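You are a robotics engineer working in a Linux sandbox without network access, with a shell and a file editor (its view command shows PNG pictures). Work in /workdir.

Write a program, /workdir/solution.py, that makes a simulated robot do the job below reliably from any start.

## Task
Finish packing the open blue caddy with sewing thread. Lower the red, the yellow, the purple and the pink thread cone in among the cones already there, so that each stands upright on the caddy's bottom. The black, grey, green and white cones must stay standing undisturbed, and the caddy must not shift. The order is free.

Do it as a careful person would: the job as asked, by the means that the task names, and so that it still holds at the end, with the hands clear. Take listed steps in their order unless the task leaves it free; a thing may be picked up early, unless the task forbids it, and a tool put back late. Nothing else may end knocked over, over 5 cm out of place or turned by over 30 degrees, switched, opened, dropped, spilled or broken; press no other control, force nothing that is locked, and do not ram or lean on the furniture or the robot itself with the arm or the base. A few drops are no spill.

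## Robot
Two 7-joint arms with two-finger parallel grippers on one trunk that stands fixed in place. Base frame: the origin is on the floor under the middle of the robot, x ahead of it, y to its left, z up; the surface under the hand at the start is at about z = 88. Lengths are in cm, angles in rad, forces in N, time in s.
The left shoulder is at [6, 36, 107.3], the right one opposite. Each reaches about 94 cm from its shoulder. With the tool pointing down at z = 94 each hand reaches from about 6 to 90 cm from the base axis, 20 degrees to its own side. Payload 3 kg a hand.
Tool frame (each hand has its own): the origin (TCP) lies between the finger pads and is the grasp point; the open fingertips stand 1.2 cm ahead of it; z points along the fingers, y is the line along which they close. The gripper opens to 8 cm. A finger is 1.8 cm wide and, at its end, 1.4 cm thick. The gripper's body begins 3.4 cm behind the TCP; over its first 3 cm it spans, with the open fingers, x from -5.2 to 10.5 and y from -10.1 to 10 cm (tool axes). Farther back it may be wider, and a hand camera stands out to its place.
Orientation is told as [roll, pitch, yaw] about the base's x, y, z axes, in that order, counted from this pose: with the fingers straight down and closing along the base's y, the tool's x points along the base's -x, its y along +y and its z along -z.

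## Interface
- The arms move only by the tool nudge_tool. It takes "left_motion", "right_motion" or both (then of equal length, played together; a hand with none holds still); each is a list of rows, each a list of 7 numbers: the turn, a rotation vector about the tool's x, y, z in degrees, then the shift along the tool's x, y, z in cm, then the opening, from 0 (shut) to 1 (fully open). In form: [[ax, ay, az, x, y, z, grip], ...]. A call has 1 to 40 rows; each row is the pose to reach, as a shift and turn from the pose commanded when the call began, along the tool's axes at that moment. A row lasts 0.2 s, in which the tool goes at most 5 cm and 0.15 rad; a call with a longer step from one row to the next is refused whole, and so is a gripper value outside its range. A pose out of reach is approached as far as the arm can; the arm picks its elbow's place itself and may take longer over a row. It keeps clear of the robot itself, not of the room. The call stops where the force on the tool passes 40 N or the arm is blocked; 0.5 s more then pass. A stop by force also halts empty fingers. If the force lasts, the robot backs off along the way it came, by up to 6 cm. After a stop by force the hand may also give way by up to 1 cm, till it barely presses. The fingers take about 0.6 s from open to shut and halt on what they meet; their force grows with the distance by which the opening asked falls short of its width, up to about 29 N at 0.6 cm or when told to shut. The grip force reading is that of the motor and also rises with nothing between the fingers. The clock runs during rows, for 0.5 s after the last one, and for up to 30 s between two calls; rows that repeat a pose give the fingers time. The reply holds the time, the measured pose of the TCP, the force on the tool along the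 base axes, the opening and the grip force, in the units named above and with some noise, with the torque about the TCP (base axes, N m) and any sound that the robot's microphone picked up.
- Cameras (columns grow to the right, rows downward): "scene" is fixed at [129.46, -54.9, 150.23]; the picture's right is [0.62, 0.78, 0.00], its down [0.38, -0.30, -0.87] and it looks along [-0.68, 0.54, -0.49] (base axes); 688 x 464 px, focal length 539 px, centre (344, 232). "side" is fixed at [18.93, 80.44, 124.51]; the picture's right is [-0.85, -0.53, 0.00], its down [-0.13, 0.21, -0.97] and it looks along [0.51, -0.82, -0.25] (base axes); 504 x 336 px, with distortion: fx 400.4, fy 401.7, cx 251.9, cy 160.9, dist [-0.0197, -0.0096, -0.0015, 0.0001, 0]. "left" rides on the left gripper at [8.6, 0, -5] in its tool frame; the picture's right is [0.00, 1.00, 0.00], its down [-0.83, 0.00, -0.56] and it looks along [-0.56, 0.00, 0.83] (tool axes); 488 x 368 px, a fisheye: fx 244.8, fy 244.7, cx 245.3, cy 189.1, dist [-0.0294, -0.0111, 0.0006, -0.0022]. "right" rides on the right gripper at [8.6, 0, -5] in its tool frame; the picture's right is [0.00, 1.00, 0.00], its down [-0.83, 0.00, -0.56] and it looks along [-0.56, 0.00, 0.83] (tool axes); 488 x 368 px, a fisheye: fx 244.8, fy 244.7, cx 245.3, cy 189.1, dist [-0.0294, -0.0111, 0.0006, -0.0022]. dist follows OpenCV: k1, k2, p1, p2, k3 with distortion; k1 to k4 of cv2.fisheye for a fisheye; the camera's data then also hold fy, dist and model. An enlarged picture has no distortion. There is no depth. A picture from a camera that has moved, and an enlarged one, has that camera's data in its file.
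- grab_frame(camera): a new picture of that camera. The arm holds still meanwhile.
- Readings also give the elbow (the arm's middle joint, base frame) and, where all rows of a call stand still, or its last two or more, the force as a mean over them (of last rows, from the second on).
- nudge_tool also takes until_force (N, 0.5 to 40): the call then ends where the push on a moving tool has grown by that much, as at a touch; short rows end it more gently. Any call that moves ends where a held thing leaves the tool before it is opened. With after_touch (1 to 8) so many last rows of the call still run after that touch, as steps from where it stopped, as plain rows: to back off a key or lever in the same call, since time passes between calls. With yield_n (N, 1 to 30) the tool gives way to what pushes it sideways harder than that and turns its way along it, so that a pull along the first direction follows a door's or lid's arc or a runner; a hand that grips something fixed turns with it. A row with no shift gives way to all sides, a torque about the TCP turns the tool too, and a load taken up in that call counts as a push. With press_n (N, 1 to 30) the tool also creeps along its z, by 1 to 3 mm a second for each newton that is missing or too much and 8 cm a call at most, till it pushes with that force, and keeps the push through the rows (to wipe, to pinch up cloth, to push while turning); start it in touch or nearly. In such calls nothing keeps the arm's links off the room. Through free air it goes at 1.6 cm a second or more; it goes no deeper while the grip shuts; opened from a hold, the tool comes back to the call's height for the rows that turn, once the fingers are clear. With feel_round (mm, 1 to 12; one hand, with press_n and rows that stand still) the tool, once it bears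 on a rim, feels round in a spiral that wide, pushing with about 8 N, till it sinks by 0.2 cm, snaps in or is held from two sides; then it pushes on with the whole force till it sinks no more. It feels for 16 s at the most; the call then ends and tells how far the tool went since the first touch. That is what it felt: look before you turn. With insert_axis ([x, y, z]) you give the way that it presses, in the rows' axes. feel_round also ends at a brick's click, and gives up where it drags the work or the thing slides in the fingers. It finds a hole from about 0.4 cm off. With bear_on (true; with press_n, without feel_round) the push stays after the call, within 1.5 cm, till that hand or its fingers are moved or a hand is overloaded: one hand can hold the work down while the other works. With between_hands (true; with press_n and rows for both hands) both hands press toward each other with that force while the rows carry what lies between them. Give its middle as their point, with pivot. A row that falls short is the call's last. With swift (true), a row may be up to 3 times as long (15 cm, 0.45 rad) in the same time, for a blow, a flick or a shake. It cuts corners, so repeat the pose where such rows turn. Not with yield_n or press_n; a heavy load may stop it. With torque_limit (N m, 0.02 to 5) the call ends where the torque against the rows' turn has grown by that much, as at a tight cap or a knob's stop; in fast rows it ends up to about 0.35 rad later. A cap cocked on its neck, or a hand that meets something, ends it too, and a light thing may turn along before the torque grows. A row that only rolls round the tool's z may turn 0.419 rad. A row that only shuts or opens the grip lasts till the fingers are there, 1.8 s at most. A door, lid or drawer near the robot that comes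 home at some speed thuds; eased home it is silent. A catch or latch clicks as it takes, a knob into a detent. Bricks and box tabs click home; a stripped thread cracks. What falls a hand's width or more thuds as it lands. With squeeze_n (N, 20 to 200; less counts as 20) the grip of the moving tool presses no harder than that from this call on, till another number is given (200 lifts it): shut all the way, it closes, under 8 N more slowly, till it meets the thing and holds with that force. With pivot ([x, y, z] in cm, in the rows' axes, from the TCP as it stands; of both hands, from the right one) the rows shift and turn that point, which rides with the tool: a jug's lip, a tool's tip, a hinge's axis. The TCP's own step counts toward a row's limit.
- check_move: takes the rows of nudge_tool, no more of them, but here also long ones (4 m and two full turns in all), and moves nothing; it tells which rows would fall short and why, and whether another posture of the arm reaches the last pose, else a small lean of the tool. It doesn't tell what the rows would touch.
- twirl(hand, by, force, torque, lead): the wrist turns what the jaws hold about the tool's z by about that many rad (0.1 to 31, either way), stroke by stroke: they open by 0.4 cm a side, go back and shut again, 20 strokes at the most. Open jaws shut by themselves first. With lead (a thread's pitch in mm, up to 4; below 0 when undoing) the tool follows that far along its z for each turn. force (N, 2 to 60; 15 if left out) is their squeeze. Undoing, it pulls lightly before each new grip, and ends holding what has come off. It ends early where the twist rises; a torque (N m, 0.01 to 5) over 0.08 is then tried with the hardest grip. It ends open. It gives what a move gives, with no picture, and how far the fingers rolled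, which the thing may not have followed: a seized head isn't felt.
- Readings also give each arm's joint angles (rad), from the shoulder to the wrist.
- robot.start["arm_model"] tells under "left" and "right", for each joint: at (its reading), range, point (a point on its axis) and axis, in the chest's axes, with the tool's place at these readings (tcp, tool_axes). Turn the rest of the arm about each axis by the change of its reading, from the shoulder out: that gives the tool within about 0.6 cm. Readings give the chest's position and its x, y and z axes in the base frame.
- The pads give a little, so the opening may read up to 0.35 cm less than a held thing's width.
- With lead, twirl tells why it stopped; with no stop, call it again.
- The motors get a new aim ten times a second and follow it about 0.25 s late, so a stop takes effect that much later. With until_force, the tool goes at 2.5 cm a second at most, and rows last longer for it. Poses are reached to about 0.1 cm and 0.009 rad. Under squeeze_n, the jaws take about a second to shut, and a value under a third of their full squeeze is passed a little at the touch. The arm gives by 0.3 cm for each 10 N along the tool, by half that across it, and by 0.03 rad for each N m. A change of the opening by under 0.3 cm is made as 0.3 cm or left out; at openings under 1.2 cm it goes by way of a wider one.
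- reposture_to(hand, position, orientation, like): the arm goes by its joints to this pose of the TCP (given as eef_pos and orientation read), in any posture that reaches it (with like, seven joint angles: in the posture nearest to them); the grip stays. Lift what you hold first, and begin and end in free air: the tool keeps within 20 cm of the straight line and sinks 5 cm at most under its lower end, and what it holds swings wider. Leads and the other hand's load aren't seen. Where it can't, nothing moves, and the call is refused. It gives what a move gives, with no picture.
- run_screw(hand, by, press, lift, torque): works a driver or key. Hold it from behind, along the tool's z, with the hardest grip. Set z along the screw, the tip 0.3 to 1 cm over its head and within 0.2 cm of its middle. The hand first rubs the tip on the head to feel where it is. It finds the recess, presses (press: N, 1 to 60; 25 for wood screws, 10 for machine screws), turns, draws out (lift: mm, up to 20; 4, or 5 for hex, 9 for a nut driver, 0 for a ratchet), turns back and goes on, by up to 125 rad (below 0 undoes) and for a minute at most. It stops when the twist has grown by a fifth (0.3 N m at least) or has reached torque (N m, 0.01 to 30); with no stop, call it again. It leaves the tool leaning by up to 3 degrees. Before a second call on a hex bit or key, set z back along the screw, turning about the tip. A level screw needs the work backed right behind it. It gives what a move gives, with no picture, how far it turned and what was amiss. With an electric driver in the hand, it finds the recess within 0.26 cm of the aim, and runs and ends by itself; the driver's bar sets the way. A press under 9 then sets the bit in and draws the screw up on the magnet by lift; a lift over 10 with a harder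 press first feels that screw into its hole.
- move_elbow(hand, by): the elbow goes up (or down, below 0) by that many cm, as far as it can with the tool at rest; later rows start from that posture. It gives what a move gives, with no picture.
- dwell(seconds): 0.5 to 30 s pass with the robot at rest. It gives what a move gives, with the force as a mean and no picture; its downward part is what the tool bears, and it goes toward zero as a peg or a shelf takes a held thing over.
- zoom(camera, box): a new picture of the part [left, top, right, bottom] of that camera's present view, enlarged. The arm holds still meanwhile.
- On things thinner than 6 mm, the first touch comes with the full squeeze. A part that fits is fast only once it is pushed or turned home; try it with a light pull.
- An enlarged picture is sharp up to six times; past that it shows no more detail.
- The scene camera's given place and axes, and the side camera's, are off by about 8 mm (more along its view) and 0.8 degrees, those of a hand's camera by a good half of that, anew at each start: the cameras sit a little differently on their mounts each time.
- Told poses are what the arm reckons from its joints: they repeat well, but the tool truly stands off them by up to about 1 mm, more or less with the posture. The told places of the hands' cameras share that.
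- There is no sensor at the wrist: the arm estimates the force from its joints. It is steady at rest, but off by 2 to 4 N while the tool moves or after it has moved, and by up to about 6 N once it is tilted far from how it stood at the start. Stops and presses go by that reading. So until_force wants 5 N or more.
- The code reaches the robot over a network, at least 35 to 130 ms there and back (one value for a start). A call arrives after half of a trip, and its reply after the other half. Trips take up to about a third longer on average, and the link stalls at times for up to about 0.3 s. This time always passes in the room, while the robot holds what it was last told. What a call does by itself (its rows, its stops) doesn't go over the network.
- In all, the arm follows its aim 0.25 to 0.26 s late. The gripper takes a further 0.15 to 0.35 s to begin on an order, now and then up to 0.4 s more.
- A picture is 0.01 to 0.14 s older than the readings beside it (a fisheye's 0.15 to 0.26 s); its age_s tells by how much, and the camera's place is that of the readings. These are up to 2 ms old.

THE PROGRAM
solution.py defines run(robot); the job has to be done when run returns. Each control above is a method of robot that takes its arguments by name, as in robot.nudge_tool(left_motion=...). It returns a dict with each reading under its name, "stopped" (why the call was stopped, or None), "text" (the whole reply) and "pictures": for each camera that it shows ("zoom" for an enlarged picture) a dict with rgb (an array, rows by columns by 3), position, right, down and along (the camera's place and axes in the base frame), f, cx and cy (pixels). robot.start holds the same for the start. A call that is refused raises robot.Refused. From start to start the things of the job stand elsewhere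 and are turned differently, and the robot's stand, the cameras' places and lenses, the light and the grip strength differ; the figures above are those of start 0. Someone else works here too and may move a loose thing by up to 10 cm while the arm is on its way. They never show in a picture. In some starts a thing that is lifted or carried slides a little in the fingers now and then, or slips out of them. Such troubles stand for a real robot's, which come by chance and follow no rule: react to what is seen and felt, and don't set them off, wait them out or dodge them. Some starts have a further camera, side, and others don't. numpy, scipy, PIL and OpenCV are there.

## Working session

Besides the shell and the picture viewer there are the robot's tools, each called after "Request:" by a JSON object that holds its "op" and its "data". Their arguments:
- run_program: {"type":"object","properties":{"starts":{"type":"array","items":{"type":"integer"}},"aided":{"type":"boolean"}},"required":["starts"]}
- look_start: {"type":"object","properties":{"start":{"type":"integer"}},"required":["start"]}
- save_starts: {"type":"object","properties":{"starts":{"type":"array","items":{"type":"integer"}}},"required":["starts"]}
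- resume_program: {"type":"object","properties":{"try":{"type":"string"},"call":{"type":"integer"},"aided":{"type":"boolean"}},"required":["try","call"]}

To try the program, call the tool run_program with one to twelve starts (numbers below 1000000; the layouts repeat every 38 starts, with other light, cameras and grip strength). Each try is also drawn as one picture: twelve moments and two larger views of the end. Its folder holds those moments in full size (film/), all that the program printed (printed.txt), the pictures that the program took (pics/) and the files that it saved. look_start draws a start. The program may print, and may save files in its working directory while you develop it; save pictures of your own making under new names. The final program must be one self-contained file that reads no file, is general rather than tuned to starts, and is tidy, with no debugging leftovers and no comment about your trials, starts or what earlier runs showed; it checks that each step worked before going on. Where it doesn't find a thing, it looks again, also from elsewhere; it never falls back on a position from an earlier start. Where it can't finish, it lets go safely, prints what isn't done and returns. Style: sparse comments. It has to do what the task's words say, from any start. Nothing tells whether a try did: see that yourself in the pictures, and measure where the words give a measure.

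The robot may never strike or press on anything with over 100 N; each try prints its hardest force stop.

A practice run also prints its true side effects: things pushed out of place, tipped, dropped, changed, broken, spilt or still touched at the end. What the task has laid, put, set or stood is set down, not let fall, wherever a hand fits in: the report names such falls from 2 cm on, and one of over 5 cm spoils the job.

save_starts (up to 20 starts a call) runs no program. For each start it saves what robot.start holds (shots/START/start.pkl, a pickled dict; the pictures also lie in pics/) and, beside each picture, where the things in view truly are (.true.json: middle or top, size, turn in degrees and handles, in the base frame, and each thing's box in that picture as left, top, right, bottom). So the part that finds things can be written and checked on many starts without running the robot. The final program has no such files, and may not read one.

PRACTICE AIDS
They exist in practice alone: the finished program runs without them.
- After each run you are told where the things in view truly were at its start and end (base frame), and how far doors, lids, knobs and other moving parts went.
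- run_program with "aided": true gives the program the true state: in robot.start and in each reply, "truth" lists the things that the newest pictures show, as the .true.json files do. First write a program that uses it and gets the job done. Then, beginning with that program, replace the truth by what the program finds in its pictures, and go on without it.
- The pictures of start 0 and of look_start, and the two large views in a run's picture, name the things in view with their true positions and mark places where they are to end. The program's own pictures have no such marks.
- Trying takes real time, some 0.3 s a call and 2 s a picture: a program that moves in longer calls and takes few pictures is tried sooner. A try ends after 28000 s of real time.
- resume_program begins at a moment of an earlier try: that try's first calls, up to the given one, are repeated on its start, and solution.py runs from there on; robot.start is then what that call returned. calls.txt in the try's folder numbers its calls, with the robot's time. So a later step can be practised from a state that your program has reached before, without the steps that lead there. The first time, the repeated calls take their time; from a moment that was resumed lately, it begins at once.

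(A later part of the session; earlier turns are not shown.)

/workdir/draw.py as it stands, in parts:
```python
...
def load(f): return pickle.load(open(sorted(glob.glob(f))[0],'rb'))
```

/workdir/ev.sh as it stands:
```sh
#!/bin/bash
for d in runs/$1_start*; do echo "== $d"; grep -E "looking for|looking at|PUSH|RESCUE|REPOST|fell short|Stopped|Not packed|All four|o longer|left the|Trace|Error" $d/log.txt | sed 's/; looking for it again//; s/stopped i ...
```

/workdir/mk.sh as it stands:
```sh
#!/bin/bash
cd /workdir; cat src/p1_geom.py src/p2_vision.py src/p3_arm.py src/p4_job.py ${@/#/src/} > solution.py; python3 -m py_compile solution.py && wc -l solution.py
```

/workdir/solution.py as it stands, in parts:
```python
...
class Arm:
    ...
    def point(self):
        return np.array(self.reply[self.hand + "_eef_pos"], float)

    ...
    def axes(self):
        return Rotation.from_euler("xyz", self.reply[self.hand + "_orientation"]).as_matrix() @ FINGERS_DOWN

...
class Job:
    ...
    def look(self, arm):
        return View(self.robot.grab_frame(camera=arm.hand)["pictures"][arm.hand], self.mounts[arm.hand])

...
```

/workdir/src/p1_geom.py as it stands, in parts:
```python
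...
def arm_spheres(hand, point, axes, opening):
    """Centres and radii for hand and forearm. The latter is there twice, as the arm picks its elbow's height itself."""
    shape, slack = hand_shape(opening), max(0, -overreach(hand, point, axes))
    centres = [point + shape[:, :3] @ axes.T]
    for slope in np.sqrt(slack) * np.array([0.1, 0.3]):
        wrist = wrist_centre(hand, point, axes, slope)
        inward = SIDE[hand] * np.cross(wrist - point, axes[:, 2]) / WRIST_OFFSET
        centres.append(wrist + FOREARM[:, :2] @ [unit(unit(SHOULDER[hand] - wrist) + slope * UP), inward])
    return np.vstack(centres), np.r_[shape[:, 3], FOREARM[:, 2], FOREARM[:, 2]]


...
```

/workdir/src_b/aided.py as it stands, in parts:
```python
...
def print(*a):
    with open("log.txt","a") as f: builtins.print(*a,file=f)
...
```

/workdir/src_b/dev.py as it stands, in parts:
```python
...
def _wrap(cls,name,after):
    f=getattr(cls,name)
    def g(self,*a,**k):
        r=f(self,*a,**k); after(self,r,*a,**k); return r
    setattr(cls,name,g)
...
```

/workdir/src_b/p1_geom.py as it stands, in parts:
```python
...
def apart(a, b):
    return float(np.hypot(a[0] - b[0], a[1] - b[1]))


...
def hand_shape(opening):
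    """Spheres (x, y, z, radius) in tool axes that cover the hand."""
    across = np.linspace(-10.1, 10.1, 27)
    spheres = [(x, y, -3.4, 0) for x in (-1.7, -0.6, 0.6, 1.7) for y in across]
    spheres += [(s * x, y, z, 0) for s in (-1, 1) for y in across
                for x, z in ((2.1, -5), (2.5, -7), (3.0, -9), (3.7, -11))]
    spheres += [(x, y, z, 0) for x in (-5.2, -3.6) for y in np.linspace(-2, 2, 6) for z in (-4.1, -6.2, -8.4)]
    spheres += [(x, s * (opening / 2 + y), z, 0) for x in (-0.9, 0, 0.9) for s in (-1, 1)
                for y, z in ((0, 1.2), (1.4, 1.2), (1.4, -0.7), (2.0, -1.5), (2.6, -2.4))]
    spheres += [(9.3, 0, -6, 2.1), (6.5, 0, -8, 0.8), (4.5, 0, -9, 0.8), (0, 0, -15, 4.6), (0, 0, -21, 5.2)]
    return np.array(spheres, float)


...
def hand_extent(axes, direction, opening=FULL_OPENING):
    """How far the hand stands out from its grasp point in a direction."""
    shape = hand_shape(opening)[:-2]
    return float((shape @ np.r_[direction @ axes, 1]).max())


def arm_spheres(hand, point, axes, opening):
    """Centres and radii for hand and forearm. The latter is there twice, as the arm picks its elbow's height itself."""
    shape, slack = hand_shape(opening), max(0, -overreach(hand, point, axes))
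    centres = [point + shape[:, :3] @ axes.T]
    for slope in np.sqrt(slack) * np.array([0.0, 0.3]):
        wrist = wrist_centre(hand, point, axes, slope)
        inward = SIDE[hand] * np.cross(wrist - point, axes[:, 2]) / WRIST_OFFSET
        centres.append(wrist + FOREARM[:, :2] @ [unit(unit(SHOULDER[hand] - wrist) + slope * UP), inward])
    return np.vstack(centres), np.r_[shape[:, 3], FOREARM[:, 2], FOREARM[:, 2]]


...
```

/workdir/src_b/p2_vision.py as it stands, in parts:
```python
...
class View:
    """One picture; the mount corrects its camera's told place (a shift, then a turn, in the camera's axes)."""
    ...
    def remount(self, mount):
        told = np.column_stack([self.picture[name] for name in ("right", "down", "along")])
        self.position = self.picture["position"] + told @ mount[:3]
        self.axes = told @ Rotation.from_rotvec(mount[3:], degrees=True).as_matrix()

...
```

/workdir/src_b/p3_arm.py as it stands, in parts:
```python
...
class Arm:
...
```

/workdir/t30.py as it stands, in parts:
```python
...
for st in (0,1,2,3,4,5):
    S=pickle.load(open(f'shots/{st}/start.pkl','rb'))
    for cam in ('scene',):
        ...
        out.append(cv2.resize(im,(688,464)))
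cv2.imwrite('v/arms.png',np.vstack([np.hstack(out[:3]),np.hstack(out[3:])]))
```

```bash
cd /workdir; sed -i 's/np.array(\[0.1, 0.3\])/np.array([0.0, 0.3])/' src/p1_geom.py; python3 - <<'E'
p='src/p1_geom.py'; t=open(p).read()
t=t.replace('''    spheres += [(9.3, 0, -6, 2.1),''','''    spheres += [(x, y, -12.4, radius) for x, radius in ((-4.3, 2.6), (-7.1, 2.2)) for y in (-1.4, 1.4)]
    spheres += [(9.3, 0, -6, 2.1),''')
t=t.replace('''    shape = hand_shape(opening)[:-2]
    return float((shape @ np.r_[direction @ axes, 1]).max())''','''    shape = hand_shape(opening)
    return float((shape[shape[:, 2] > -12] @ np.r_[direction @ axes, 1]).max())''')
open(p,'w').write(t)
E
./mk.sh; sed -n 1,60p src/p2_vision.py | grep -n "def \|class " ; cat > t35.py <<'E'
import numpy as np, pickle, cv2
import solution as s
from scipy.spatial.transform import Rotation as Rot
out=[]
for st in range(38):
    S=pickle.load(open(f'shots/{st}/start.pkl','rb'))
    for cam in ('scene','side'):
        if cam not in S['pictures']: continue
        pic=S['pictures'][cam]; v=s.View(pic)
        for hand in s.SIDE:
            t=np.array(S[hand+'_eef_pos']); R=Rot.from_euler('xyz',S[hand+'_orientation']).as_matrix()@s.FINGERS_DOWN
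            c,r=s.arm_spheres(hand,t,R,8.0)
            P=(c-pic['position'])@np.array([pic['right'],pic['down'],pic['along']]).T
            uv=P[:,:2]/P[:,2:]*pic['f']+[pic['cx'],pic['cy']]
            mid=(t+[0,0,14]-pic['position'])@np.array([pic['right'],pic['down'],pic['along']]).T
            m=mid[:2]/mid[2]*pic['f']+[pic['cx'],pic['cy']]; h=22*pic['f']/mid[2]
            H,W=pic['rgb'].shape[:2]
            if mid[2]<0 or m[0]<h*.7 or m[1]<h*.6 or m[0]>W-h*.7 or m[1]>H-h*.7: continue
            k=240/h; A=np.array([[k,0,240-k*m[0]],[0,k,240-k*m[1]]])
            im=cv2.warpAffine(pic['rgb'][:,:,::-1].copy(),A,(480,480),flags=cv2.INTER_CUBIC)
            for (u,w),rr,z in zip(uv,r,P[:,2]):
                if rr>0: cv2.circle(im,(int(k*(u-m[0])+240),int(k*(w-m[1])+240)),int(rr*pic['f']/z*k),(0,0,255),1)
            cv2.putText(im,f'{st} {cam} {hand}',(5,20),0,.6,(0,255,255),1)
            out.append((h,im))
out=[im for h,im in sorted(out,key=lambda p:-p[0])][:8]; print(len(out))
out+= [np.zeros_like(out[0])]*(8-len(out))
cv2.imwrite('v/arms.png',np.vstack([np.hstack(out[:4]),np.hstack(out[4:])]))
E
python3 t35.py; python3 t33.py
```

```text
1106 solution.py
5:def rings(profile, step):
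9:def lattice(xs, ys, zs):
39:class View:
42:    def __init__(self, picture, mount=(0.0,) * 6):
54:    def remount(self, mount):
59:    def project(self, points):
8
contact [100.15   6.28  -0.67   0.02]
020_start78 40 [101.35   5.57  -0.59   1.37] 96.3 [-0.47  0.17  0.53]
020_start81 40 [101.08   5.08  -0.69   0.48] 144.6 [-0.28 -0.08  0.58]
021_start81 -40 [93.71  3.2   3.2  35.81] 490.6 [-0.57 -0.49 -0.46]
022_start66 45 [99.19  7.99  0.74  3.83] 104.2 [-0.61  0.29  0.33]
022_start66 -40 [100.     1.66   0.49  33.34] 286.2 [ 0.01 -1.52  0.45]
022_start66 55 [95.91  3.94  1.27 12.07] 699.1 [-0.87 -0.41  0.06]
022_start67 -40 [96.92  1.42  1.15 32.62] 753.5 [ 1.94 -0.76  0.05]
022_start69 40 [100.78   5.5   -0.69   0.3 ] 94.4 [-0.27 -0.08  0.59]
022_start72 -40 [98.52  1.85  1.25 22.36] 371.1 [-0.7  -0.72  0.16]
022_start73 -40 [95.54  3.37  1.15 32.23] 386.9 [ 1.94 -0.48  0.02]
022_start73 40 [100.66   3.35   0.86   0.63] 292.7 [ 0.61 -1.09  0.75]
022_start73 20 [101.35   3.43  -0.16   0.01] 331.7 [ 0.44 -0.81  1.22]
022_start73 -10 [100.27   5.02  -0.44   1.36] 752.7 [ 0.04 -0.36  0.79]
022_start75 -20 [100.72   5.83  -0.69   1.19] 336.8 [-0.33 -0.02  0.93]
022_start75 -40 [96.97  1.29  1.08 15.83] 618.7 [-0.27 -0.94  0.4 ]
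025_start72 -40 [99.62  0.95  0.95 22.39] 517.5 [-0.42 -1.02  0.25]
026_start73 40 [100.78   5.21  -0.66   0.31] 133.2 [-0.18 -0.19  0.59]
```

View /workdir/v/arms.png

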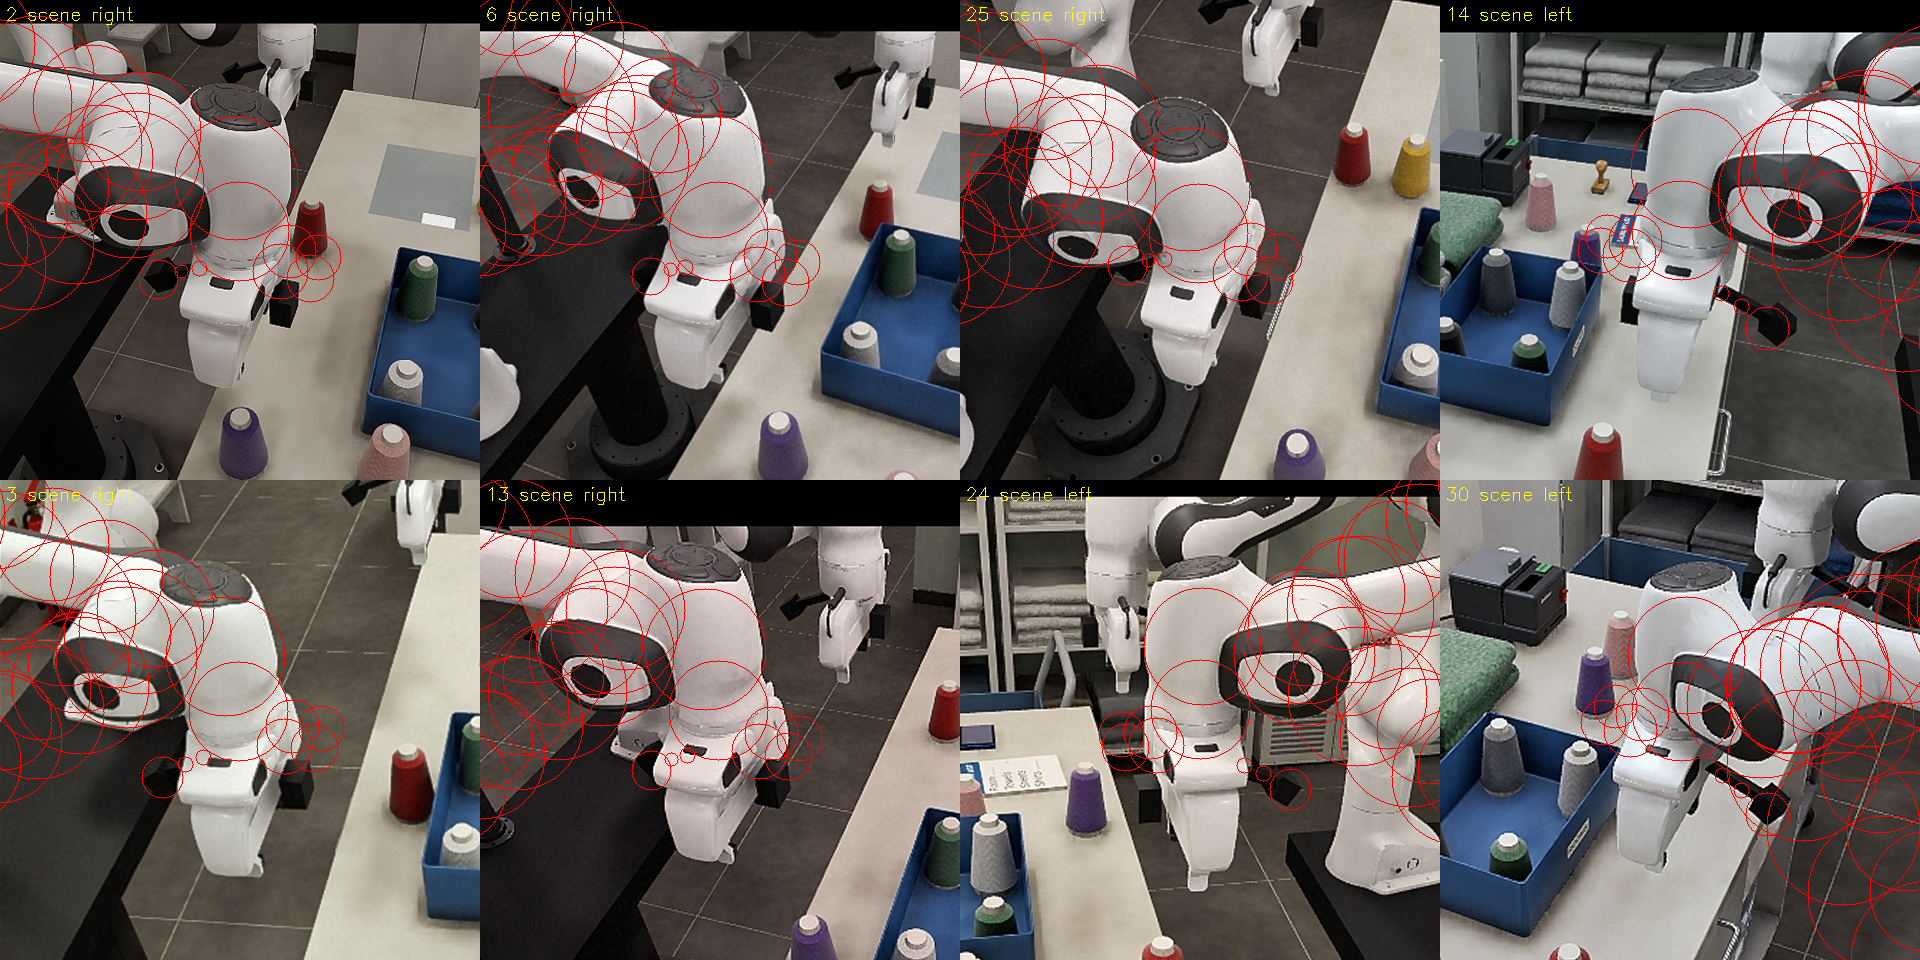

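```bash
cd /workdir; python3 - <<'E'
p='src/p1_geom.py'; t=open(p).read()
t=t.replace('''    spheres += [(x, y, -12.4, radius) for x, radius in ((-4.3, 2.6), (-7.1, 2.2)) for y in (-1.4, 1.4)]
''','')
t=t.replace('''    shape = hand_shape(opening)
    return float((shape[shape[:, 2] > -12] @ np.r_[direction @ axes, 1]).max())''','''    shape = hand_shape(opening)[:-2]
    return float((shape @ np.r_[direction @ axes, 1]).max())''')
t=t.replace('''    for slope in np.sqrt(slack) * np.array([0.0, 0.3]):''','''    for slope in (0, 0.3 * np.sqrt(slack)):''')
open(p,'w').write(t)
E
./mk.sh; diff sol_v5.py solution.py; export OMP_NUM_THREADS=1 OPENBLAS_NUM_THREADS=1
(timeout 575 python3 tplan2.py src j 1 $(seq 0 2 37) > o1.txt &  timeout 575 python3 tplan2.py src j 1 $(seq 1 2 37) > o2.txt; wait); cat o1.txt o2.txt | grep -E "FAIL|RELAY|Counter| 0\.[0-4]|/0\.[0-4]| l[45]" | cut -c1-220
```

```text
1105 solution.py
75c75
< def wrist_centre(hand, point, axes):
---
> def wrist_centre(hand, point, axes, forearm_slope=0):
77c77
<     back = SHOULDER[hand] - flange
---
>     back = unit(SHOULDER[hand] - flange) + forearm_slope * UP
108a109,111
> # Spheres (back from the wrist, toward the robot's middle, radius) that cover the forearm and its side housing.
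> FOREARM = np.array([(back, 0, 6.2) for back in range(0, 31, 6)]
>                    + [(0, 4, 5.7), (0, 8, 5.6), (5, 7.5, 5.2), (10, 6.5, 5), (15, 5.5, 5), (20, 4, 5)])
119,122c122,129
<     shape = hand_shape(opening)
<     wrist = wrist_centre(hand, point, axes)
<     forearm = wrist + np.arange(0, 31, 6)[:, None] * unit(SHOULDER[hand] - wrist)
<     return np.vstack([point + shape[:, :3] @ axes.T, forearm]), np.r_[shape[:, 3], np.full(len(forearm), 6.2)]
---
>     """Centres and radii for hand and forearm. The latter is there twice, as the arm picks its elbow's height itself."""
>     shape, slack = hand_shape(opening), max(0, -overreach(hand, point, axes))
>     centres = [point + shape[:, :3] @ axes.T]
>     for slope in (0, 0.3 * np.sqrt(slack)):
>         wrist = wrist_centre(hand, point, axes, slope)
>         inward = SIDE[hand] * np.cross(wrist - point, axes[:, 2]) / WRIST_OFFSET
>         centres.append(wrist + FOREARM[:, :2] @ [unit(unit(SHOULDER[hand] - wrist) + slope * UP), inward])
>     return np.vstack(centres), np.r_[shape[:, 3], FOREARM[:, 2], FOREARM[:, 2]]
0 63 9s r[ 5.9 -0.2] l0 1.5/1.2 | l[0.1 5.5] l0 1.5/1.5 | l[-5.9  0.1] l20 1.5/0.9 | r[-0.1 -5.7] l0 1.5/1.2
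2 84 10s l[5.6 0.2] l35* 1.5/1.3 | r[ 0.1 -5.7] l-20 1.5/1.5 | l[-0.2  5.8] l10 1.5/1.2 | r[-5.9 -0.1] l10 1.5/1.2n
4 81 12s r[ 5.8 -0.1] l25 1.5/0.8 | l[0.1 5.6] l10 1.5/1.5 | r[ 0.  -5.8] l5 1.5/1.0 | l[-5.9  0. ] l5 1.5/0.9
6 75 11s r[ 5.9 -0.2] l10 1.5/1.3 | l[0.1 5.3] l0 1.5/1.5 | l[-5.9 -0.3] l10 1.5/1.0 | r[ 0.1 -5.9] l0 1.5/1.0
8 75 9s l[-0.   5.7] l10 1.5/1.5 | l[-5.8  0. ] l5 1.5/1.0 | r[6. 0.] l0 1.5/1.3 | r[ 0.1 -5.5] l10 1.5/0.9
10 85 8s r[ 5.3 -0.3] l40 1.5/1.3 | l[0.1 5.7] l-20 1.5/1.3 | r[-0.1 -6. ] l15 1.5/0.8 | l[-5.8 -0.2] l20 1.5/1.3n
12 79 10s r[5.8 0.1] l15 1.5/1.1 | l[0.1 5.7] l10 1.5/1.3 | l[-5.8  0.2] l15 1.5/0.9 | r[ 0.  -5.6] l0 1.5/1.5
14 84 8s r[ 5.4 -0.2] l40 1.5/1.2 | l[-0.3  5.6] l-15 1.5/1.3 | r[-0.  -5.9] l10 1.5/0.9 | l[-5.9 -0.2] l20 1.5/1.3n
16 83 9s r[ 5.8 -0.2] l25 1.5/0.9 | l[0.2 5.7] l-20 1.5/1.2 | l[-5.8  0.2] l35* 1.5/0.8 | r[-0.1 -5.7] l10 1.5/1.1
18 75 10s l[-0.   5.8] l-15 1.5/1.2 | l[-5.8  0. ] l55 1.5/0.6 | r[5.9 0.2] l20 1.5/0.6 | r[ 0.2 -5.5] l0 1.5/1.5
20 69 6s r[ 5.9 -0. ] l0 1.5/1.2 | l[0.  5.7] l0 1.5/1.5 | r[ 0.1 -5.7] l0 1.5/1.0 | l[-5.8 -0.2] l10 1.5/1.0
22 68 5s l[ 5.9 -0. ] l15 1.5/1.1 | r[-0.1 -5.5] l0 1.5/1.5 | r[-5.9  0.4] l0 1.5/1.0 | l[0.2 5.7] l0 1.5/1.3
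26 67 5s r[5.9 0.5] l0 1.5/1.2 | l[0.2 6.1] l0 1.5/1.5 | r[ 0.1 -5.2] l10 1.5/1.1 | l[-5.7  0.5] l0 1.5/1.0
28 82 26s l[5.6 0.3] l40 1.5/1.0 | r[ 0.1 -5.7] l-30 1.5/0.9 | l[-0.6  5.8] l10 1.5/1.2 | r[-6.1 -0.2] l55 1.5/0.6
30 81 8s r[ 5.7 -0.2] l30 1.4/0.8 | l[-0.2  5.5] l10 1.5/1.5 | r[ 0. -6.] l10 1.5/1.0 | l[-5.9 -0.3] l5 1.5/0.8
32 90 132s r[ 0.2 -0.2] l-45* 0.5/1.1 | r[-0.3 -7.4] l-35* 1.5/0.5n | l[-6.7  2.2] l25 1.5/0.7 | FAIL [[98.6, 21.6]]
34 67 11s r[5.9 0.1] l20 1.5/1.0 | l[0.  5.9] l0 1.5/1.5 | r[-0.  -5.5] l0 1.5/1.0 | l[-5.8  0.1] l25 1.5/0.9n
36 66 10s r[5.9 0. ] l0 1.5/1.2 | l[0.1 5.8] l0 1.5/1.5 | r[ 0.1 -5.7] l5 1.5/1.0 | l[-5.8  0.1] l15 1.5/1.0
Counter({'moves': 75, 'tight': 2, 'fail': 1})
1 68 10s r[ 5.9 -0.1] l40* 1.5/1.2 | l[-0.   5.5] l0 1.5/1.5 | r[ 0.  -5.8] l0 1.5/1.0 | l[-5.9 -0.1] l20 1.5/0.8
3 80 10s r[5.9 0.5] l25 1.5/0.9 | l[-0.2  5.9] l-15 1.5/1.3 | l[-5.9  0.1] l10 1.5/1.0 | r[ 0.  -5.3] l0 1.5/1.5
5 85 8s r[5.2 0. ] l40 1.5/1.3 | l[-0.   6.1] l-20 1.5/1.1 | r[ 0.  -5.9] l15 1.5/0.8 | l[-5.7 -0.1] l20 1.5/1.4n
7 84 11s l[5.6 0.1] l40 1.5/1.0 | r[-0.1 -5.8] l15 1.5/0.8 | l[-0.   5.6] l10 0.9/1.1 | r[-5.9 -0.2] l40 1.5/0.6
13 80 12s r[5.8 0.3] l20 1.5/1.0 | l[-0.1  6.1] l15 1.5/0.8 | l[-5.9  0.7] l10 1.5/1.0 | r[-0.1 -5.2] l5 0.9/1.5
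15 64 7s r[6.  0.2] l30 1.5/0.8 | l[0.1 5.8] l0 1.5/1.5 | r[ 0.2 -5.6] l0 1.5/1.5 | l[-5.7  0.2] l25 1.5/0.9n
23 75 10s l[-0.1  5.6] l5 1.5/1.5 | r[5.9 0. ] l10 1.5/0.8 | l[-6.  -0.1] l0 1.5/1.0 | r[-0.1 -5.6] l0 1.5/1.5
25 83 7s r[ 5.5 -0. ] l40 1.5/1.1 | l[-0.3  5.7] l-15 1.5/1.4 | r[-0.  -5.8] l10 1.5/1.1 | l[-5.9 -0.3] l10 1.5/0.9
27 83 8s r[ 5.5 -0.6] l40 1.5/0.9 | l[-0.1  5.5] l-15 1.5/1.3 | r[-0.3 -6.1] l10 1.5/1.1 | l[-5.9 -0. ] l30 1.5/0.8
29 75 8s l[0.  5.7] l10 1.5/1.3 | l[-5.8  0.1] l10 1.5/1.2n | r[ 5.9 -0. ] l0 1.5/1.4 | r[-0.1 -5.6] l15 1.5/0.8
31 85 8s r[ 5.1 -0.3] l40 1.5/1.3 | l[-0.1  5.8] l-20 1.5/1.2 | r[-0.1 -6.1] l15 1.5/0.8 | l[-5.8 -0.3] l40 1.5/0.6n
33 75 10s r[5.8 0.1] l15 1.5/1.1 | l[-0.1  5.6] l0 1.5/1.5 | l[-5.9 -0. ] l20 1.5/0.9 | r[-0.  -5.7] l0 1.5/1.0
35 84 11s r[ 5.3 -0.3] l40 1.5/1.3 | l[0.1 5.8] l-20 1.5/1.2 | r[ 0.  -6.2] l15 1.5/0.8 | l[-5.8 -0.2] l40 1.5/0.6n
37 64 5s r[5.8 0.2] l0 1.2/1.5 | l[-0.1  5.8] l0 1.5/1.5 | l[-5.9 -0.2] l5 1.5/1.1 | r[ 0.2 -5.7] l0 1.5/1.5
Counter({'moves': 76, 'tight': 0})
```

```bash
cd /workdir; export OMP_NUM_THREADS=1 OPENBLAS_NUM_THREADS=1; (timeout 400 python3 tplan2.py src_v5 j 1 32 | cut -c1-220) & 
cat >> src/dev.py <<'E'
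def _leant(s,r,*a,**k):
    for l in s.reply['text'].splitlines():
        if 'leant' in l or ('hardest' in l and l!=getattr(Arm,'_h',None)): print('LEANT',s.reply['time'],l)
        if 'hardest' in l: Arm._h=l
    T=[t for t in s.reply.get('truth',[]) if t['name']=='thread cone' and t['centre'][2]>93.95 and t['centre'][2]<94.4]
    F=Arm.__dict__.get('_f')
    if F is None: Arm._f=F=[]
    for t in T:
        c=np.array(t['centre'])
        if s.reply['time']<45 and all(apart(c,f)>2 for f in F): F.append(c)
        for f in F:
            if apart(c,f)<2 and (np.abs(c-f).max()>0.05 or t['tilt']>0): print('TOUCHED',s.reply['time'],f,c,t['tilt']); f[:]=c
_wrap(Arm,'play',_leant)
E
sed -i 's/"looking for|/"LEANT|TOUCHED|looking for|/' ev.sh; ./mk.sh dev.py; wait
```

```text
1168 solution.py
32 90 71s r[ 0.2 -0.2] l-45* 0.5/1.1 | r[-0.3 -7.4] l-35* 1.5/0.5n | l[-6.7  2.2] l25 1.5/0.7 | FAIL [[98.6, 21.6]]
Counter({'moves': 3, 'tight': 2, 'fail': 1})
```

Request:
{"op": "run_program", "data": {"starts": [115,78,83,103,104,108], "aided": true}}

```text
start 115: the program ran to its end; ended at 416 s after 154 calls; force stops 0; side effects: none; picture: runs/029_start115/film.png
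truly, at the start (base frame, cm): thread cone middle [63.3, 28.8, 93.7], turned 92.0 degrees; room caddy top [67.7, -2.0, 88.3], turned -90.0 degrees; thread cone middle [89.5, 20.0, 93.7], turned -53.0 degrees; thread cone middle [72.6, -27.2, 93.7], turned -101.0 degrees; thread cone middle [96.3, -29.0, 93.7], turned -173.0 degrees; thread cone middle [74.2, 8.5, 94.1], turned 180.0 degrees; thread cone middle [74.2, -12.5, 94.1], turned 180.0 degrees; thread cone middle [61.2, 8.5, 94.1], turned 180.0 degrees; thread cone middle [61.2, -12.5, 94.1], turned 180.0 degrees; room caddy middle [67.7, -2.0, 93.0], turned -90.0 degrees; film sleeve middle [80.0, 45.0, 88.0], its own corners [[90.0, 58.0, 88.0], [70.0, 58.0, 88.0], [70.0, 32.0, 88.0], [90.0, 32.0, 88.0]], 100% lying open; laundry list pad middle [73.0, -48.0, 88.4], turned -86.0 degrees
truly, at the end (base frame, cm): thread cone middle [67.7, 3.8, 94.1], turned 87.0 degrees; room caddy top [67.7, -2.0, 88.3], turned -90.0 degrees; thread cone middle [61.7, -1.8, 94.1], turned -76.0 degrees; thread cone middle [74.1, -2.5, 94.1], turned -82.0 degrees; thread cone middle [68.5, -6.6, 94.1], turned 171.0 degrees; thread cone middle [74.2, 8.5, 94.1], turned 180.0 degrees; thread cone middle [74.2, -12.5, 94.1], turned 180.0 degrees; thread cone middle [61.2, 8.5, 94.1], turned 180.0 degrees; thread cone middle [61.2, -12.5, 94.1], turned 180.0 degrees; laundry list pad middle [73.0, -48.0, 88.4], turned -86.0 degrees
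truly, parts that move: ticket printer print key slides from 0 (shut) to 3 (open) mm: -0 at the start, -0 to -0 on the way, -0 at the end; ticket printer power switch turns from 0 (shut) to 24 (open) degrees: -0 at the start, -0 to -0 on the way, -0 at the end; ticket printer lid turns from 0 (shut) to 95 (open) degrees: -0 at the start, -0 to -0 on the way, -0 at the end; tickets drawer slides from 0 (shut) to 390 (open) mm: 0 at the start, 0 to 0 on the way, 0 at the end; bag sealer timer dial turns from -80 (shut) to 80 (open) degrees: -80 at the start, -80 to -80 on the way, -80 at the end; bag sealer arm turns from 0 (shut) to 18 (open) degrees: -0 at the start, -0 to -0 on the way, -0 at the end

start 78: the program ran to its end; ended at 311 s after 155 calls; force stops 0; side effects: none; picture: runs/029_start78/film.png
truly, at the start (base frame, cm): thread cone middle [56.2, 23.7, 93.7], turned -127.0 degrees; room caddy top [83.5, 3.0, 88.3], turned -90.0 degrees; thread cone middle [89.1, 44.1, 93.7], turned 78.0 degrees; thread cone middle [57.9, -20.5, 93.7], turned -59.0 degrees; thread cone middle [76.6, -17.6, 93.7], turned 153.0 degrees; thread cone middle [90.0, 13.5, 94.1], turned 180.0 degrees; thread cone middle [90.0, -7.5, 94.1], turned 180.0 degrees; thread cone middle [77.0, 13.5, 94.1], turned 180.0 degrees; thread cone middle [77.0, -7.5, 94.1], turned 180.0 degrees; film sleeve middle [75.0, 50.0, 88.0], its own corners [[85.0, 63.0, 88.0], [65.0, 63.0, 88.0], [65.0, 37.0, 88.0], [85.0, 37.0, 88.0]], 100% lying open; laundry list pad middle [68.0, -43.0, 88.4], turned -86.0 degrees; room caddy middle [83.5, 3.0, 93.0], turned -90.0 degrees
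truly, at the end (base frame, cm): thread cone middle [83.4, 8.9, 94.1], turned -123.0 degrees; room caddy top [83.5, 3.0, 88.3], turned -90.0 degrees; thread cone middle [89.2, 3.2, 94.1], turned 71.0 degrees; thread cone middle [83.7, -2.7, 94.1], turned -83.0 degrees; thread cone middle [77.8, 2.9, 94.1], turned 127.0 degrees; thread cone middle [90.0, 13.5, 94.1], turned 180.0 degrees; thread cone middle [90.0, -7.5, 94.1], turned 180.0 degrees; thread cone middle [77.0, 13.5, 94.1], turned 180.0 degrees; thread cone middle [77.0, -7.5, 94.1], turned 180.0 degrees; laundry list pad middle [68.0, -43.0, 88.4], turned -86.0 degrees; film sleeve middle [75.0, 50.0, 88.0], its own corners [[85.0, 63.0, 88.0], [65.0, 63.0, 88.0], [65.0, 37.0, 88.0], [85.0, 37.0, 88.0]], 100% lying open
truly, parts that move: bag sealer timer dial turns from -80 (shut) to 80 (open) degrees: -80 at the start, -80 to -80 on the way, -80 at the end; bag sealer arm turns from 0 (shut) to 18 (open) degrees: -0 at the start, -0 to -0 on the way, -0 at the end; tickets drawer slides from 0 (shut) to 390 (open) mm: 0 at the start, 0 to 0 on the way, 0 at the end

start 83: the program ran to its end; ended at 311 s after 154 calls; force stops 0; side effects: none; picture: runs/029_start83/film.png
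truly, at the start (base frame, cm): thread cone middle [91.3, 38.7, 93.7], turned 132.0 degrees; room caddy top [83.9, 3.0, 88.3], turned -90.0 degrees; thread cone middle [84.3, 23.3, 93.7], turned 165.0 degrees; thread cone middle [74.5, -17.7, 93.7], turned 76.0 degrees; thread cone middle [88.1, -21.4, 93.7], turned -96.0 degrees; thread cone middle [90.4, 13.5, 94.1], turned 180.0 degrees; thread cone middle [90.4, -7.5, 94.1], turned 180.0 degrees; thread cone middle [77.4, 13.5, 94.1], turned 180.0 degrees; thread cone middle [77.4, -7.5, 94.1], turned 180.0 degrees; film sleeve middle [75.0, 50.0, 88.0], its own corners [[85.0, 63.0, 88.0], [65.0, 63.0, 88.0], [65.0, 37.0, 88.0], [85.0, 37.0, 88.0]], 100% lying open; room caddy middle [83.9, 3.0, 93.0], turned -90.0 degrees; laundry list pad middle [68.0, -43.0, 88.4], turned -86.0 degrees
truly, at the end (base frame, cm): thread cone middle [89.5, 3.2, 94.1], turned 129.0 degrees; room caddy top [83.9, 3.0, 88.3], turned -90.0 degrees; thread cone middle [83.8, 8.9, 94.1], turned -155.0 degrees; thread cone middle [78.1, 3.1, 94.1], turned 60.0 degrees; thread cone middle [83.7, -2.7, 94.1], turned -113.0 degrees; thread cone middle [90.4, 13.5, 94.1], turned 180.0 degrees; thread cone middle [90.4, -7.5, 94.1], turned 180.0 degrees; thread cone middle [77.4, 13.5, 94.1], turned 180.0 degrees; thread cone middle [77.4, -7.5, 94.1], turned 180.0 degrees; laundry list pad middle [68.0, -43.0, 88.4], turned -86.0 degrees; film sleeve middle [75.0, 50.0, 88.0], its own corners [[85.0, 63.0, 88.0], [65.0, 63.0, 88.0], [65.0, 37.0, 88.0], [85.0, 37.0, 88.0]], 100% lying open
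truly, parts that move: bag sealer timer dial turns from -80 (shut) to 80 (open) degrees: -80 at the start, -80 to -80 on the way, -80 at the end; bag sealer arm turns from 0 (shut) to 18 (open) degrees: -0 at the start, -0 to -0 on the way, -0 at the end; ticket printer print key slides from 0 (shut) to 3 (open) mm: -0 at the start, -0 to -0 on the way, -0 at the end; ticket printer power switch turns from 0 (shut) to 24 (open) degrees: -0 at the start, -0 to -0 on the way, -0 at the end

start 103: the program ran to its end; ended at 927 s after 325 calls; force stops 0; side effects: none; picture: runs/029_start103/film.png
truly, at the start (base frame, cm): thread cone middle [94.2, 32.7, 93.7], turned -117.0 degrees; room caddy top [83.0, -2.0, 88.3], turned -90.0 degrees; thread cone middle [84.0, 21.1, 93.7], turned -92.0 degrees; thread cone middle [59.2, -20.7, 93.7], turned 58.0 degrees; thread cone middle [83.3, -32.8, 93.7], turned -64.0 degrees; thread cone middle [89.5, 8.5, 94.1], turned 180.0 degrees; thread cone middle [89.5, -12.5, 94.1], turned 180.0 degrees; thread cone middle [76.5, 8.5, 94.1], turned 180.0 degrees; thread cone middle [76.5, -12.5, 94.1], turned 180.0 degrees; room caddy middle [83.0, -2.0, 93.0], turned -90.0 degrees; laundry list pad middle [73.0, -48.0, 88.4], turned -86.0 degrees
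truly, at the end (base frame, cm): thread cone middle [98.6, 25.3, 93.9], turned -130.0 degrees; room caddy top [83.0, -2.0, 88.3], turned -90.0 degrees; thread cone middle [91.4, 16.8, 93.7], turned -89.0 degrees; thread cone middle [88.7, -2.6, 94.1], turned 44.0 degrees; thread cone middle [82.8, -8.3, 94.1], turned -66.0 degrees; thread cone middle [89.6, 8.5, 94.1], turned 180.0 degrees; thread cone middle [89.5, -12.5, 94.1], turned 180.0 degrees; thread cone middle [76.6, 8.5, 94.1], turned 180.0 degrees; thread cone middle [76.5, -12.5, 94.1], turned 180.0 degrees; laundry list pad middle [73.0, -48.0, 88.4], turned -86.0 degrees
truly, parts that move: bag sealer timer dial turns from -80 (shut) to 80 (open) degrees: -80 at the start, -80 to -80 on the way, -80 at the end; tickets drawer slides from 0 (shut) to 390 (open) mm: 0 at the start, 0 to 0 on the way, 0 at the end; bag sealer arm turns from 0 (shut) to 18 (open) degrees: -0 at the start, -0 to -0 on the way, -0 at the end; ticket printer power switch turns from 0 (shut) to 24 (open) degrees: -0 at the start, -0 to -0 on the way, -0 at the end; ticket printer print key slides from 0 (shut) to 3 (open) mm: -0 at the start, -0 to -0 on the way, -0 at the end

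start 104: the program ran to its end; ended at 341 s after 154 calls; force stops 0; side effects: none; picture: runs/029_start104/film.png
truly, at the start (base frame, cm): thread cone middle [74.8, 26.0, 93.7], turned -44.0 degrees; room caddy top [81.8, 3.0, 88.3], turned -90.0 degrees; thread cone middle [85.9, 30.6, 93.7], turned -84.0 degrees; thread cone middle [86.3, -24.4, 93.7], turned -130.0 degrees; thread cone middle [98.3, -39.1, 93.7], turned 178.0 degrees; thread cone middle [88.3, 13.5, 94.1], turned 180.0 degrees; thread cone middle [88.3, -7.5, 94.1], turned 180.0 degrees; thread cone middle [75.3, 13.5, 94.1], turned 180.0 degrees; thread cone middle [75.3, -7.5, 94.1], turned 180.0 degrees; laundry list pad middle [68.0, -43.0, 88.4], turned -86.0 degrees; room caddy middle [81.8, 3.0, 93.0], turned -90.0 degrees
truly, at the end (base frame, cm): thread cone middle [75.9, 2.9, 94.1], turned -33.0 degrees; room caddy top [81.8, 3.0, 88.3], turned -90.0 degrees; thread cone middle [87.6, 2.9, 94.1], turned -83.0 degrees; thread cone middle [81.8, -2.9, 94.1], turned -136.0 degrees; thread cone middle [81.8, 8.7, 94.1], turned -130.0 degrees; thread cone middle [88.3, 13.5, 94.1], turned 180.0 degrees; thread cone middle [88.3, -7.5, 94.1], turned 180.0 degrees; thread cone middle [75.3, 13.5, 94.1], turned 180.0 degrees; thread cone middle [75.3, -7.5, 94.1], turned 180.0 degrees; laundry list pad middle [68.0, -43.0, 88.4], turned -86.0 degrees; film sleeve middle [75.0, 50.0, 88.0], its own corners [[85.0, 63.0, 88.0], [65.0, 63.0, 88.0], [65.0, 37.0, 88.0], [85.0, 37.0, 88.0]], 100% lying open
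truly, parts that move: bag sealer timer dial turns from -80 (shut) to 80 (open) degrees: -80 at the start, -80 to -80 on the way, -80 at the end; bag sealer arm turns from 0 (shut) to 18 (open) degrees: -0 at the start, -0 to -0 on the way, -0 at the end; tickets drawer slides from 0 (shut) to 390 (open) mm: 0 at the start, 0 to 0 on the way, 0 at the end; ticket printer print key slides from 0 (shut) to 3 (open) mm: -0 at the start, -0 to -0 on the way, -0 at the end; ticket printer lid turns from 0 (shut) to 95 (open) degrees: -0 at the start, -0 to -0 on the way, -0 at the end; ticket printer power switch turns from 0 (shut) to 24 (open) degrees: -0 at the start, -0 to -0 on the way, -0 at the end

start 108: the program ran to its end; ended at 318 s after 146 calls; force stops 0; side effects: none; picture: runs/029_start108/film.png
truly, at the start (base frame, cm): thread cone middle [61.2, 8.4, 93.7], turned -62.0 degrees; room caddy top [90.1, -2.0, 88.3], turned -90.0 degrees; thread cone middle [92.1, 25.6, 93.7], turned 164.0 degrees; thread cone middle [74.5, -30.5, 93.7], turned -127.0 degrees; thread cone middle [93.1, -26.7, 93.7], turned 107.0 degrees; thread cone middle [96.6, 8.5, 94.1], turned 180.0 degrees; thread cone middle [96.6, -12.5, 94.1], turned 180.0 degrees; thread cone middle [83.6, 8.5, 94.1], turned 180.0 degrees; thread cone middle [83.6, -12.5, 94.1], turned 180.0 degrees; laundry list pad middle [73.0, -48.0, 88.4], turned -86.0 degrees; room caddy middle [90.1, -2.0, 93.0], turned -90.0 degrees; film sleeve middle [80.0, 45.0, 88.0], its own corners [[90.0, 58.0, 88.0], [70.0, 58.0, 88.0], [70.0, 32.0, 88.0], [90.0, 32.0, 88.0]], 100% lying open
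truly, at the end (base frame, cm): thread cone middle [83.6, 1.4, 94.1], turned -70.0 degrees; room caddy top [90.1, -2.0, 88.3], turned -90.0 degrees; thread cone middle [90.3, 4.6, 94.1], turned -179.0 degrees; thread cone middle [83.6, -5.4, 94.1], turned -90.0 degrees; thread cone middle [90.5, -8.1, 94.1], turned 89.0 degrees; thread cone middle [96.6, 8.5, 94.1], turned 180.0 degrees; thread cone middle [96.6, -12.5, 94.1], turned 180.0 degrees; thread cone middle [83.6, 8.5, 94.1], turned 180.0 degrees; thread cone middle [83.6, -12.5, 94.1], turned 180.0 degrees; laundry list pad middle [73.0, -48.0, 88.4], turned -86.0 degrees
truly, parts that move: bag sealer timer dial turns from -80 (shut) to 80 (open) degrees: -80 at the start, -80 to -80 on the way, -80 at the end; bag sealer arm turns from 0 (shut) to 18 (open) degrees: -0 at the start, -0 to -0 on the way, -0 at the end; tickets drawer slides from 0 (shut) to 390 (open) mm: 0 at the start, 0 to 0 on the way, 0 at the end; ticket printer print key slides from 0 (shut) to 3 (open) mm: -0 at the start, -0 to -0 on the way, -0 at the end; ticket printer power switch turns from 0 (shut) to 24 (open) degrees: -0 at the start, -0 to -0 on the way, -0 at the end
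```

```bash
cd /workdir; ./ev.sh 029 220; grep -E "PLAN|CHECK.*short" runs/029_start103/log.txt | cut -c1-220
```

```text
== runs/029_start103
      1 yellow: the cone is not where it was
      2 yellow: the hand met something on its way down; looking at everything again
      1   405.2 l tcp[ 91.12  24.05 111.45] err21.47 y-179 l-40 r0 op0.0 f[4.0, 3.0, 0.3] rel[  0.28  -7.25 -17.75] cone[91.4, 16.8, 93.7] tilt0 row 5 (left hand): the held thing left the tool
      1 red: the cone slipped out
      1 yellow: the hand met something on its way down; looking at everything again
      1 TOUCHED 656.8 [89.5  8.5 94.1] [89.6  8.5 94.1] 0
      1 TOUCHED 656.8 [76.5  8.5 94.1] [76.6  8.5 94.1] 0
      3 yellow: the hand met something on its way down; looking at everything again
      1 Stopped: no grasp fits
      1 Not packed: red, yellow
== runs/029_start104
      1 red: the cone is not where it was
      1 All four cones stand in the caddy.
== runs/029_start108
      1 All four cones stand in the caddy.
== runs/029_start115
      1 pink: the cone is not where it was
      1 All four cones stand in the caddy.
== runs/029_start78
      1 All four cones stand in the caddy.
== runs/029_start83
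      1 All four cones stand in the caddy.
PLAN right purple [ 59.09 -20.69  88.  ] [88.57 -2.41 88.4 ] score0.26 lean40 depth2.4 (16, 8.0, 2, 6.6)
PLAN left yellow [84.04 21.06 88.  ] [83.01  3.48 88.4 ] score0.60 lean-15 depth2.4 (-191, 8.0, -183, 6.6)
PLAN left yellow [91.3  16.61 88.  ] [83.07  3.42 88.4 ] score-0.94 lean-30 depth1.8 (-183, 6.6, -173, 6.6)
PLAN left yellow [91.49 16.62 88.  ] [83.31  3.66 88.4 ] score-0.98 lean-25 depth2.4 (-193, 6.6, -173, 6.6)
PLAN left red [94.28 32.54 88.  ] [84.   3.8 88.4] score-0.09 lean-40 depth2.4 (-182, 8.0, -172, 6.6)
PLAN left red [99.51 25.06 88.  ] [84.8   5.03 88.4 ] score-5.00 leanNone depthNone None
PLAN left red [99.51 25.06 88.  ] [84.8   5.03 88.4 ] score-5.00 leanNone depthNone None
PLAN left red [101.99  23.87  88.  ] [84.22  5.21 88.4 ] score-5.00 leanNone depthNone None
PLAN left red [101.67  23.79  88.  ] [84.22  5.21 88.4 ] score-5.00 leanNone depthNone None
PLAN left yellow [91.45 16.57 88.  ] [83.    4.09 88.4 ] score-1.47 lean-35 depth1.8 (-183, 6.6, -173, 6.6)
PLAN left red [101.71  23.78  88.  ] [83.09  3.55 88.4 ] score-5.00 leanNone depthNone None
```

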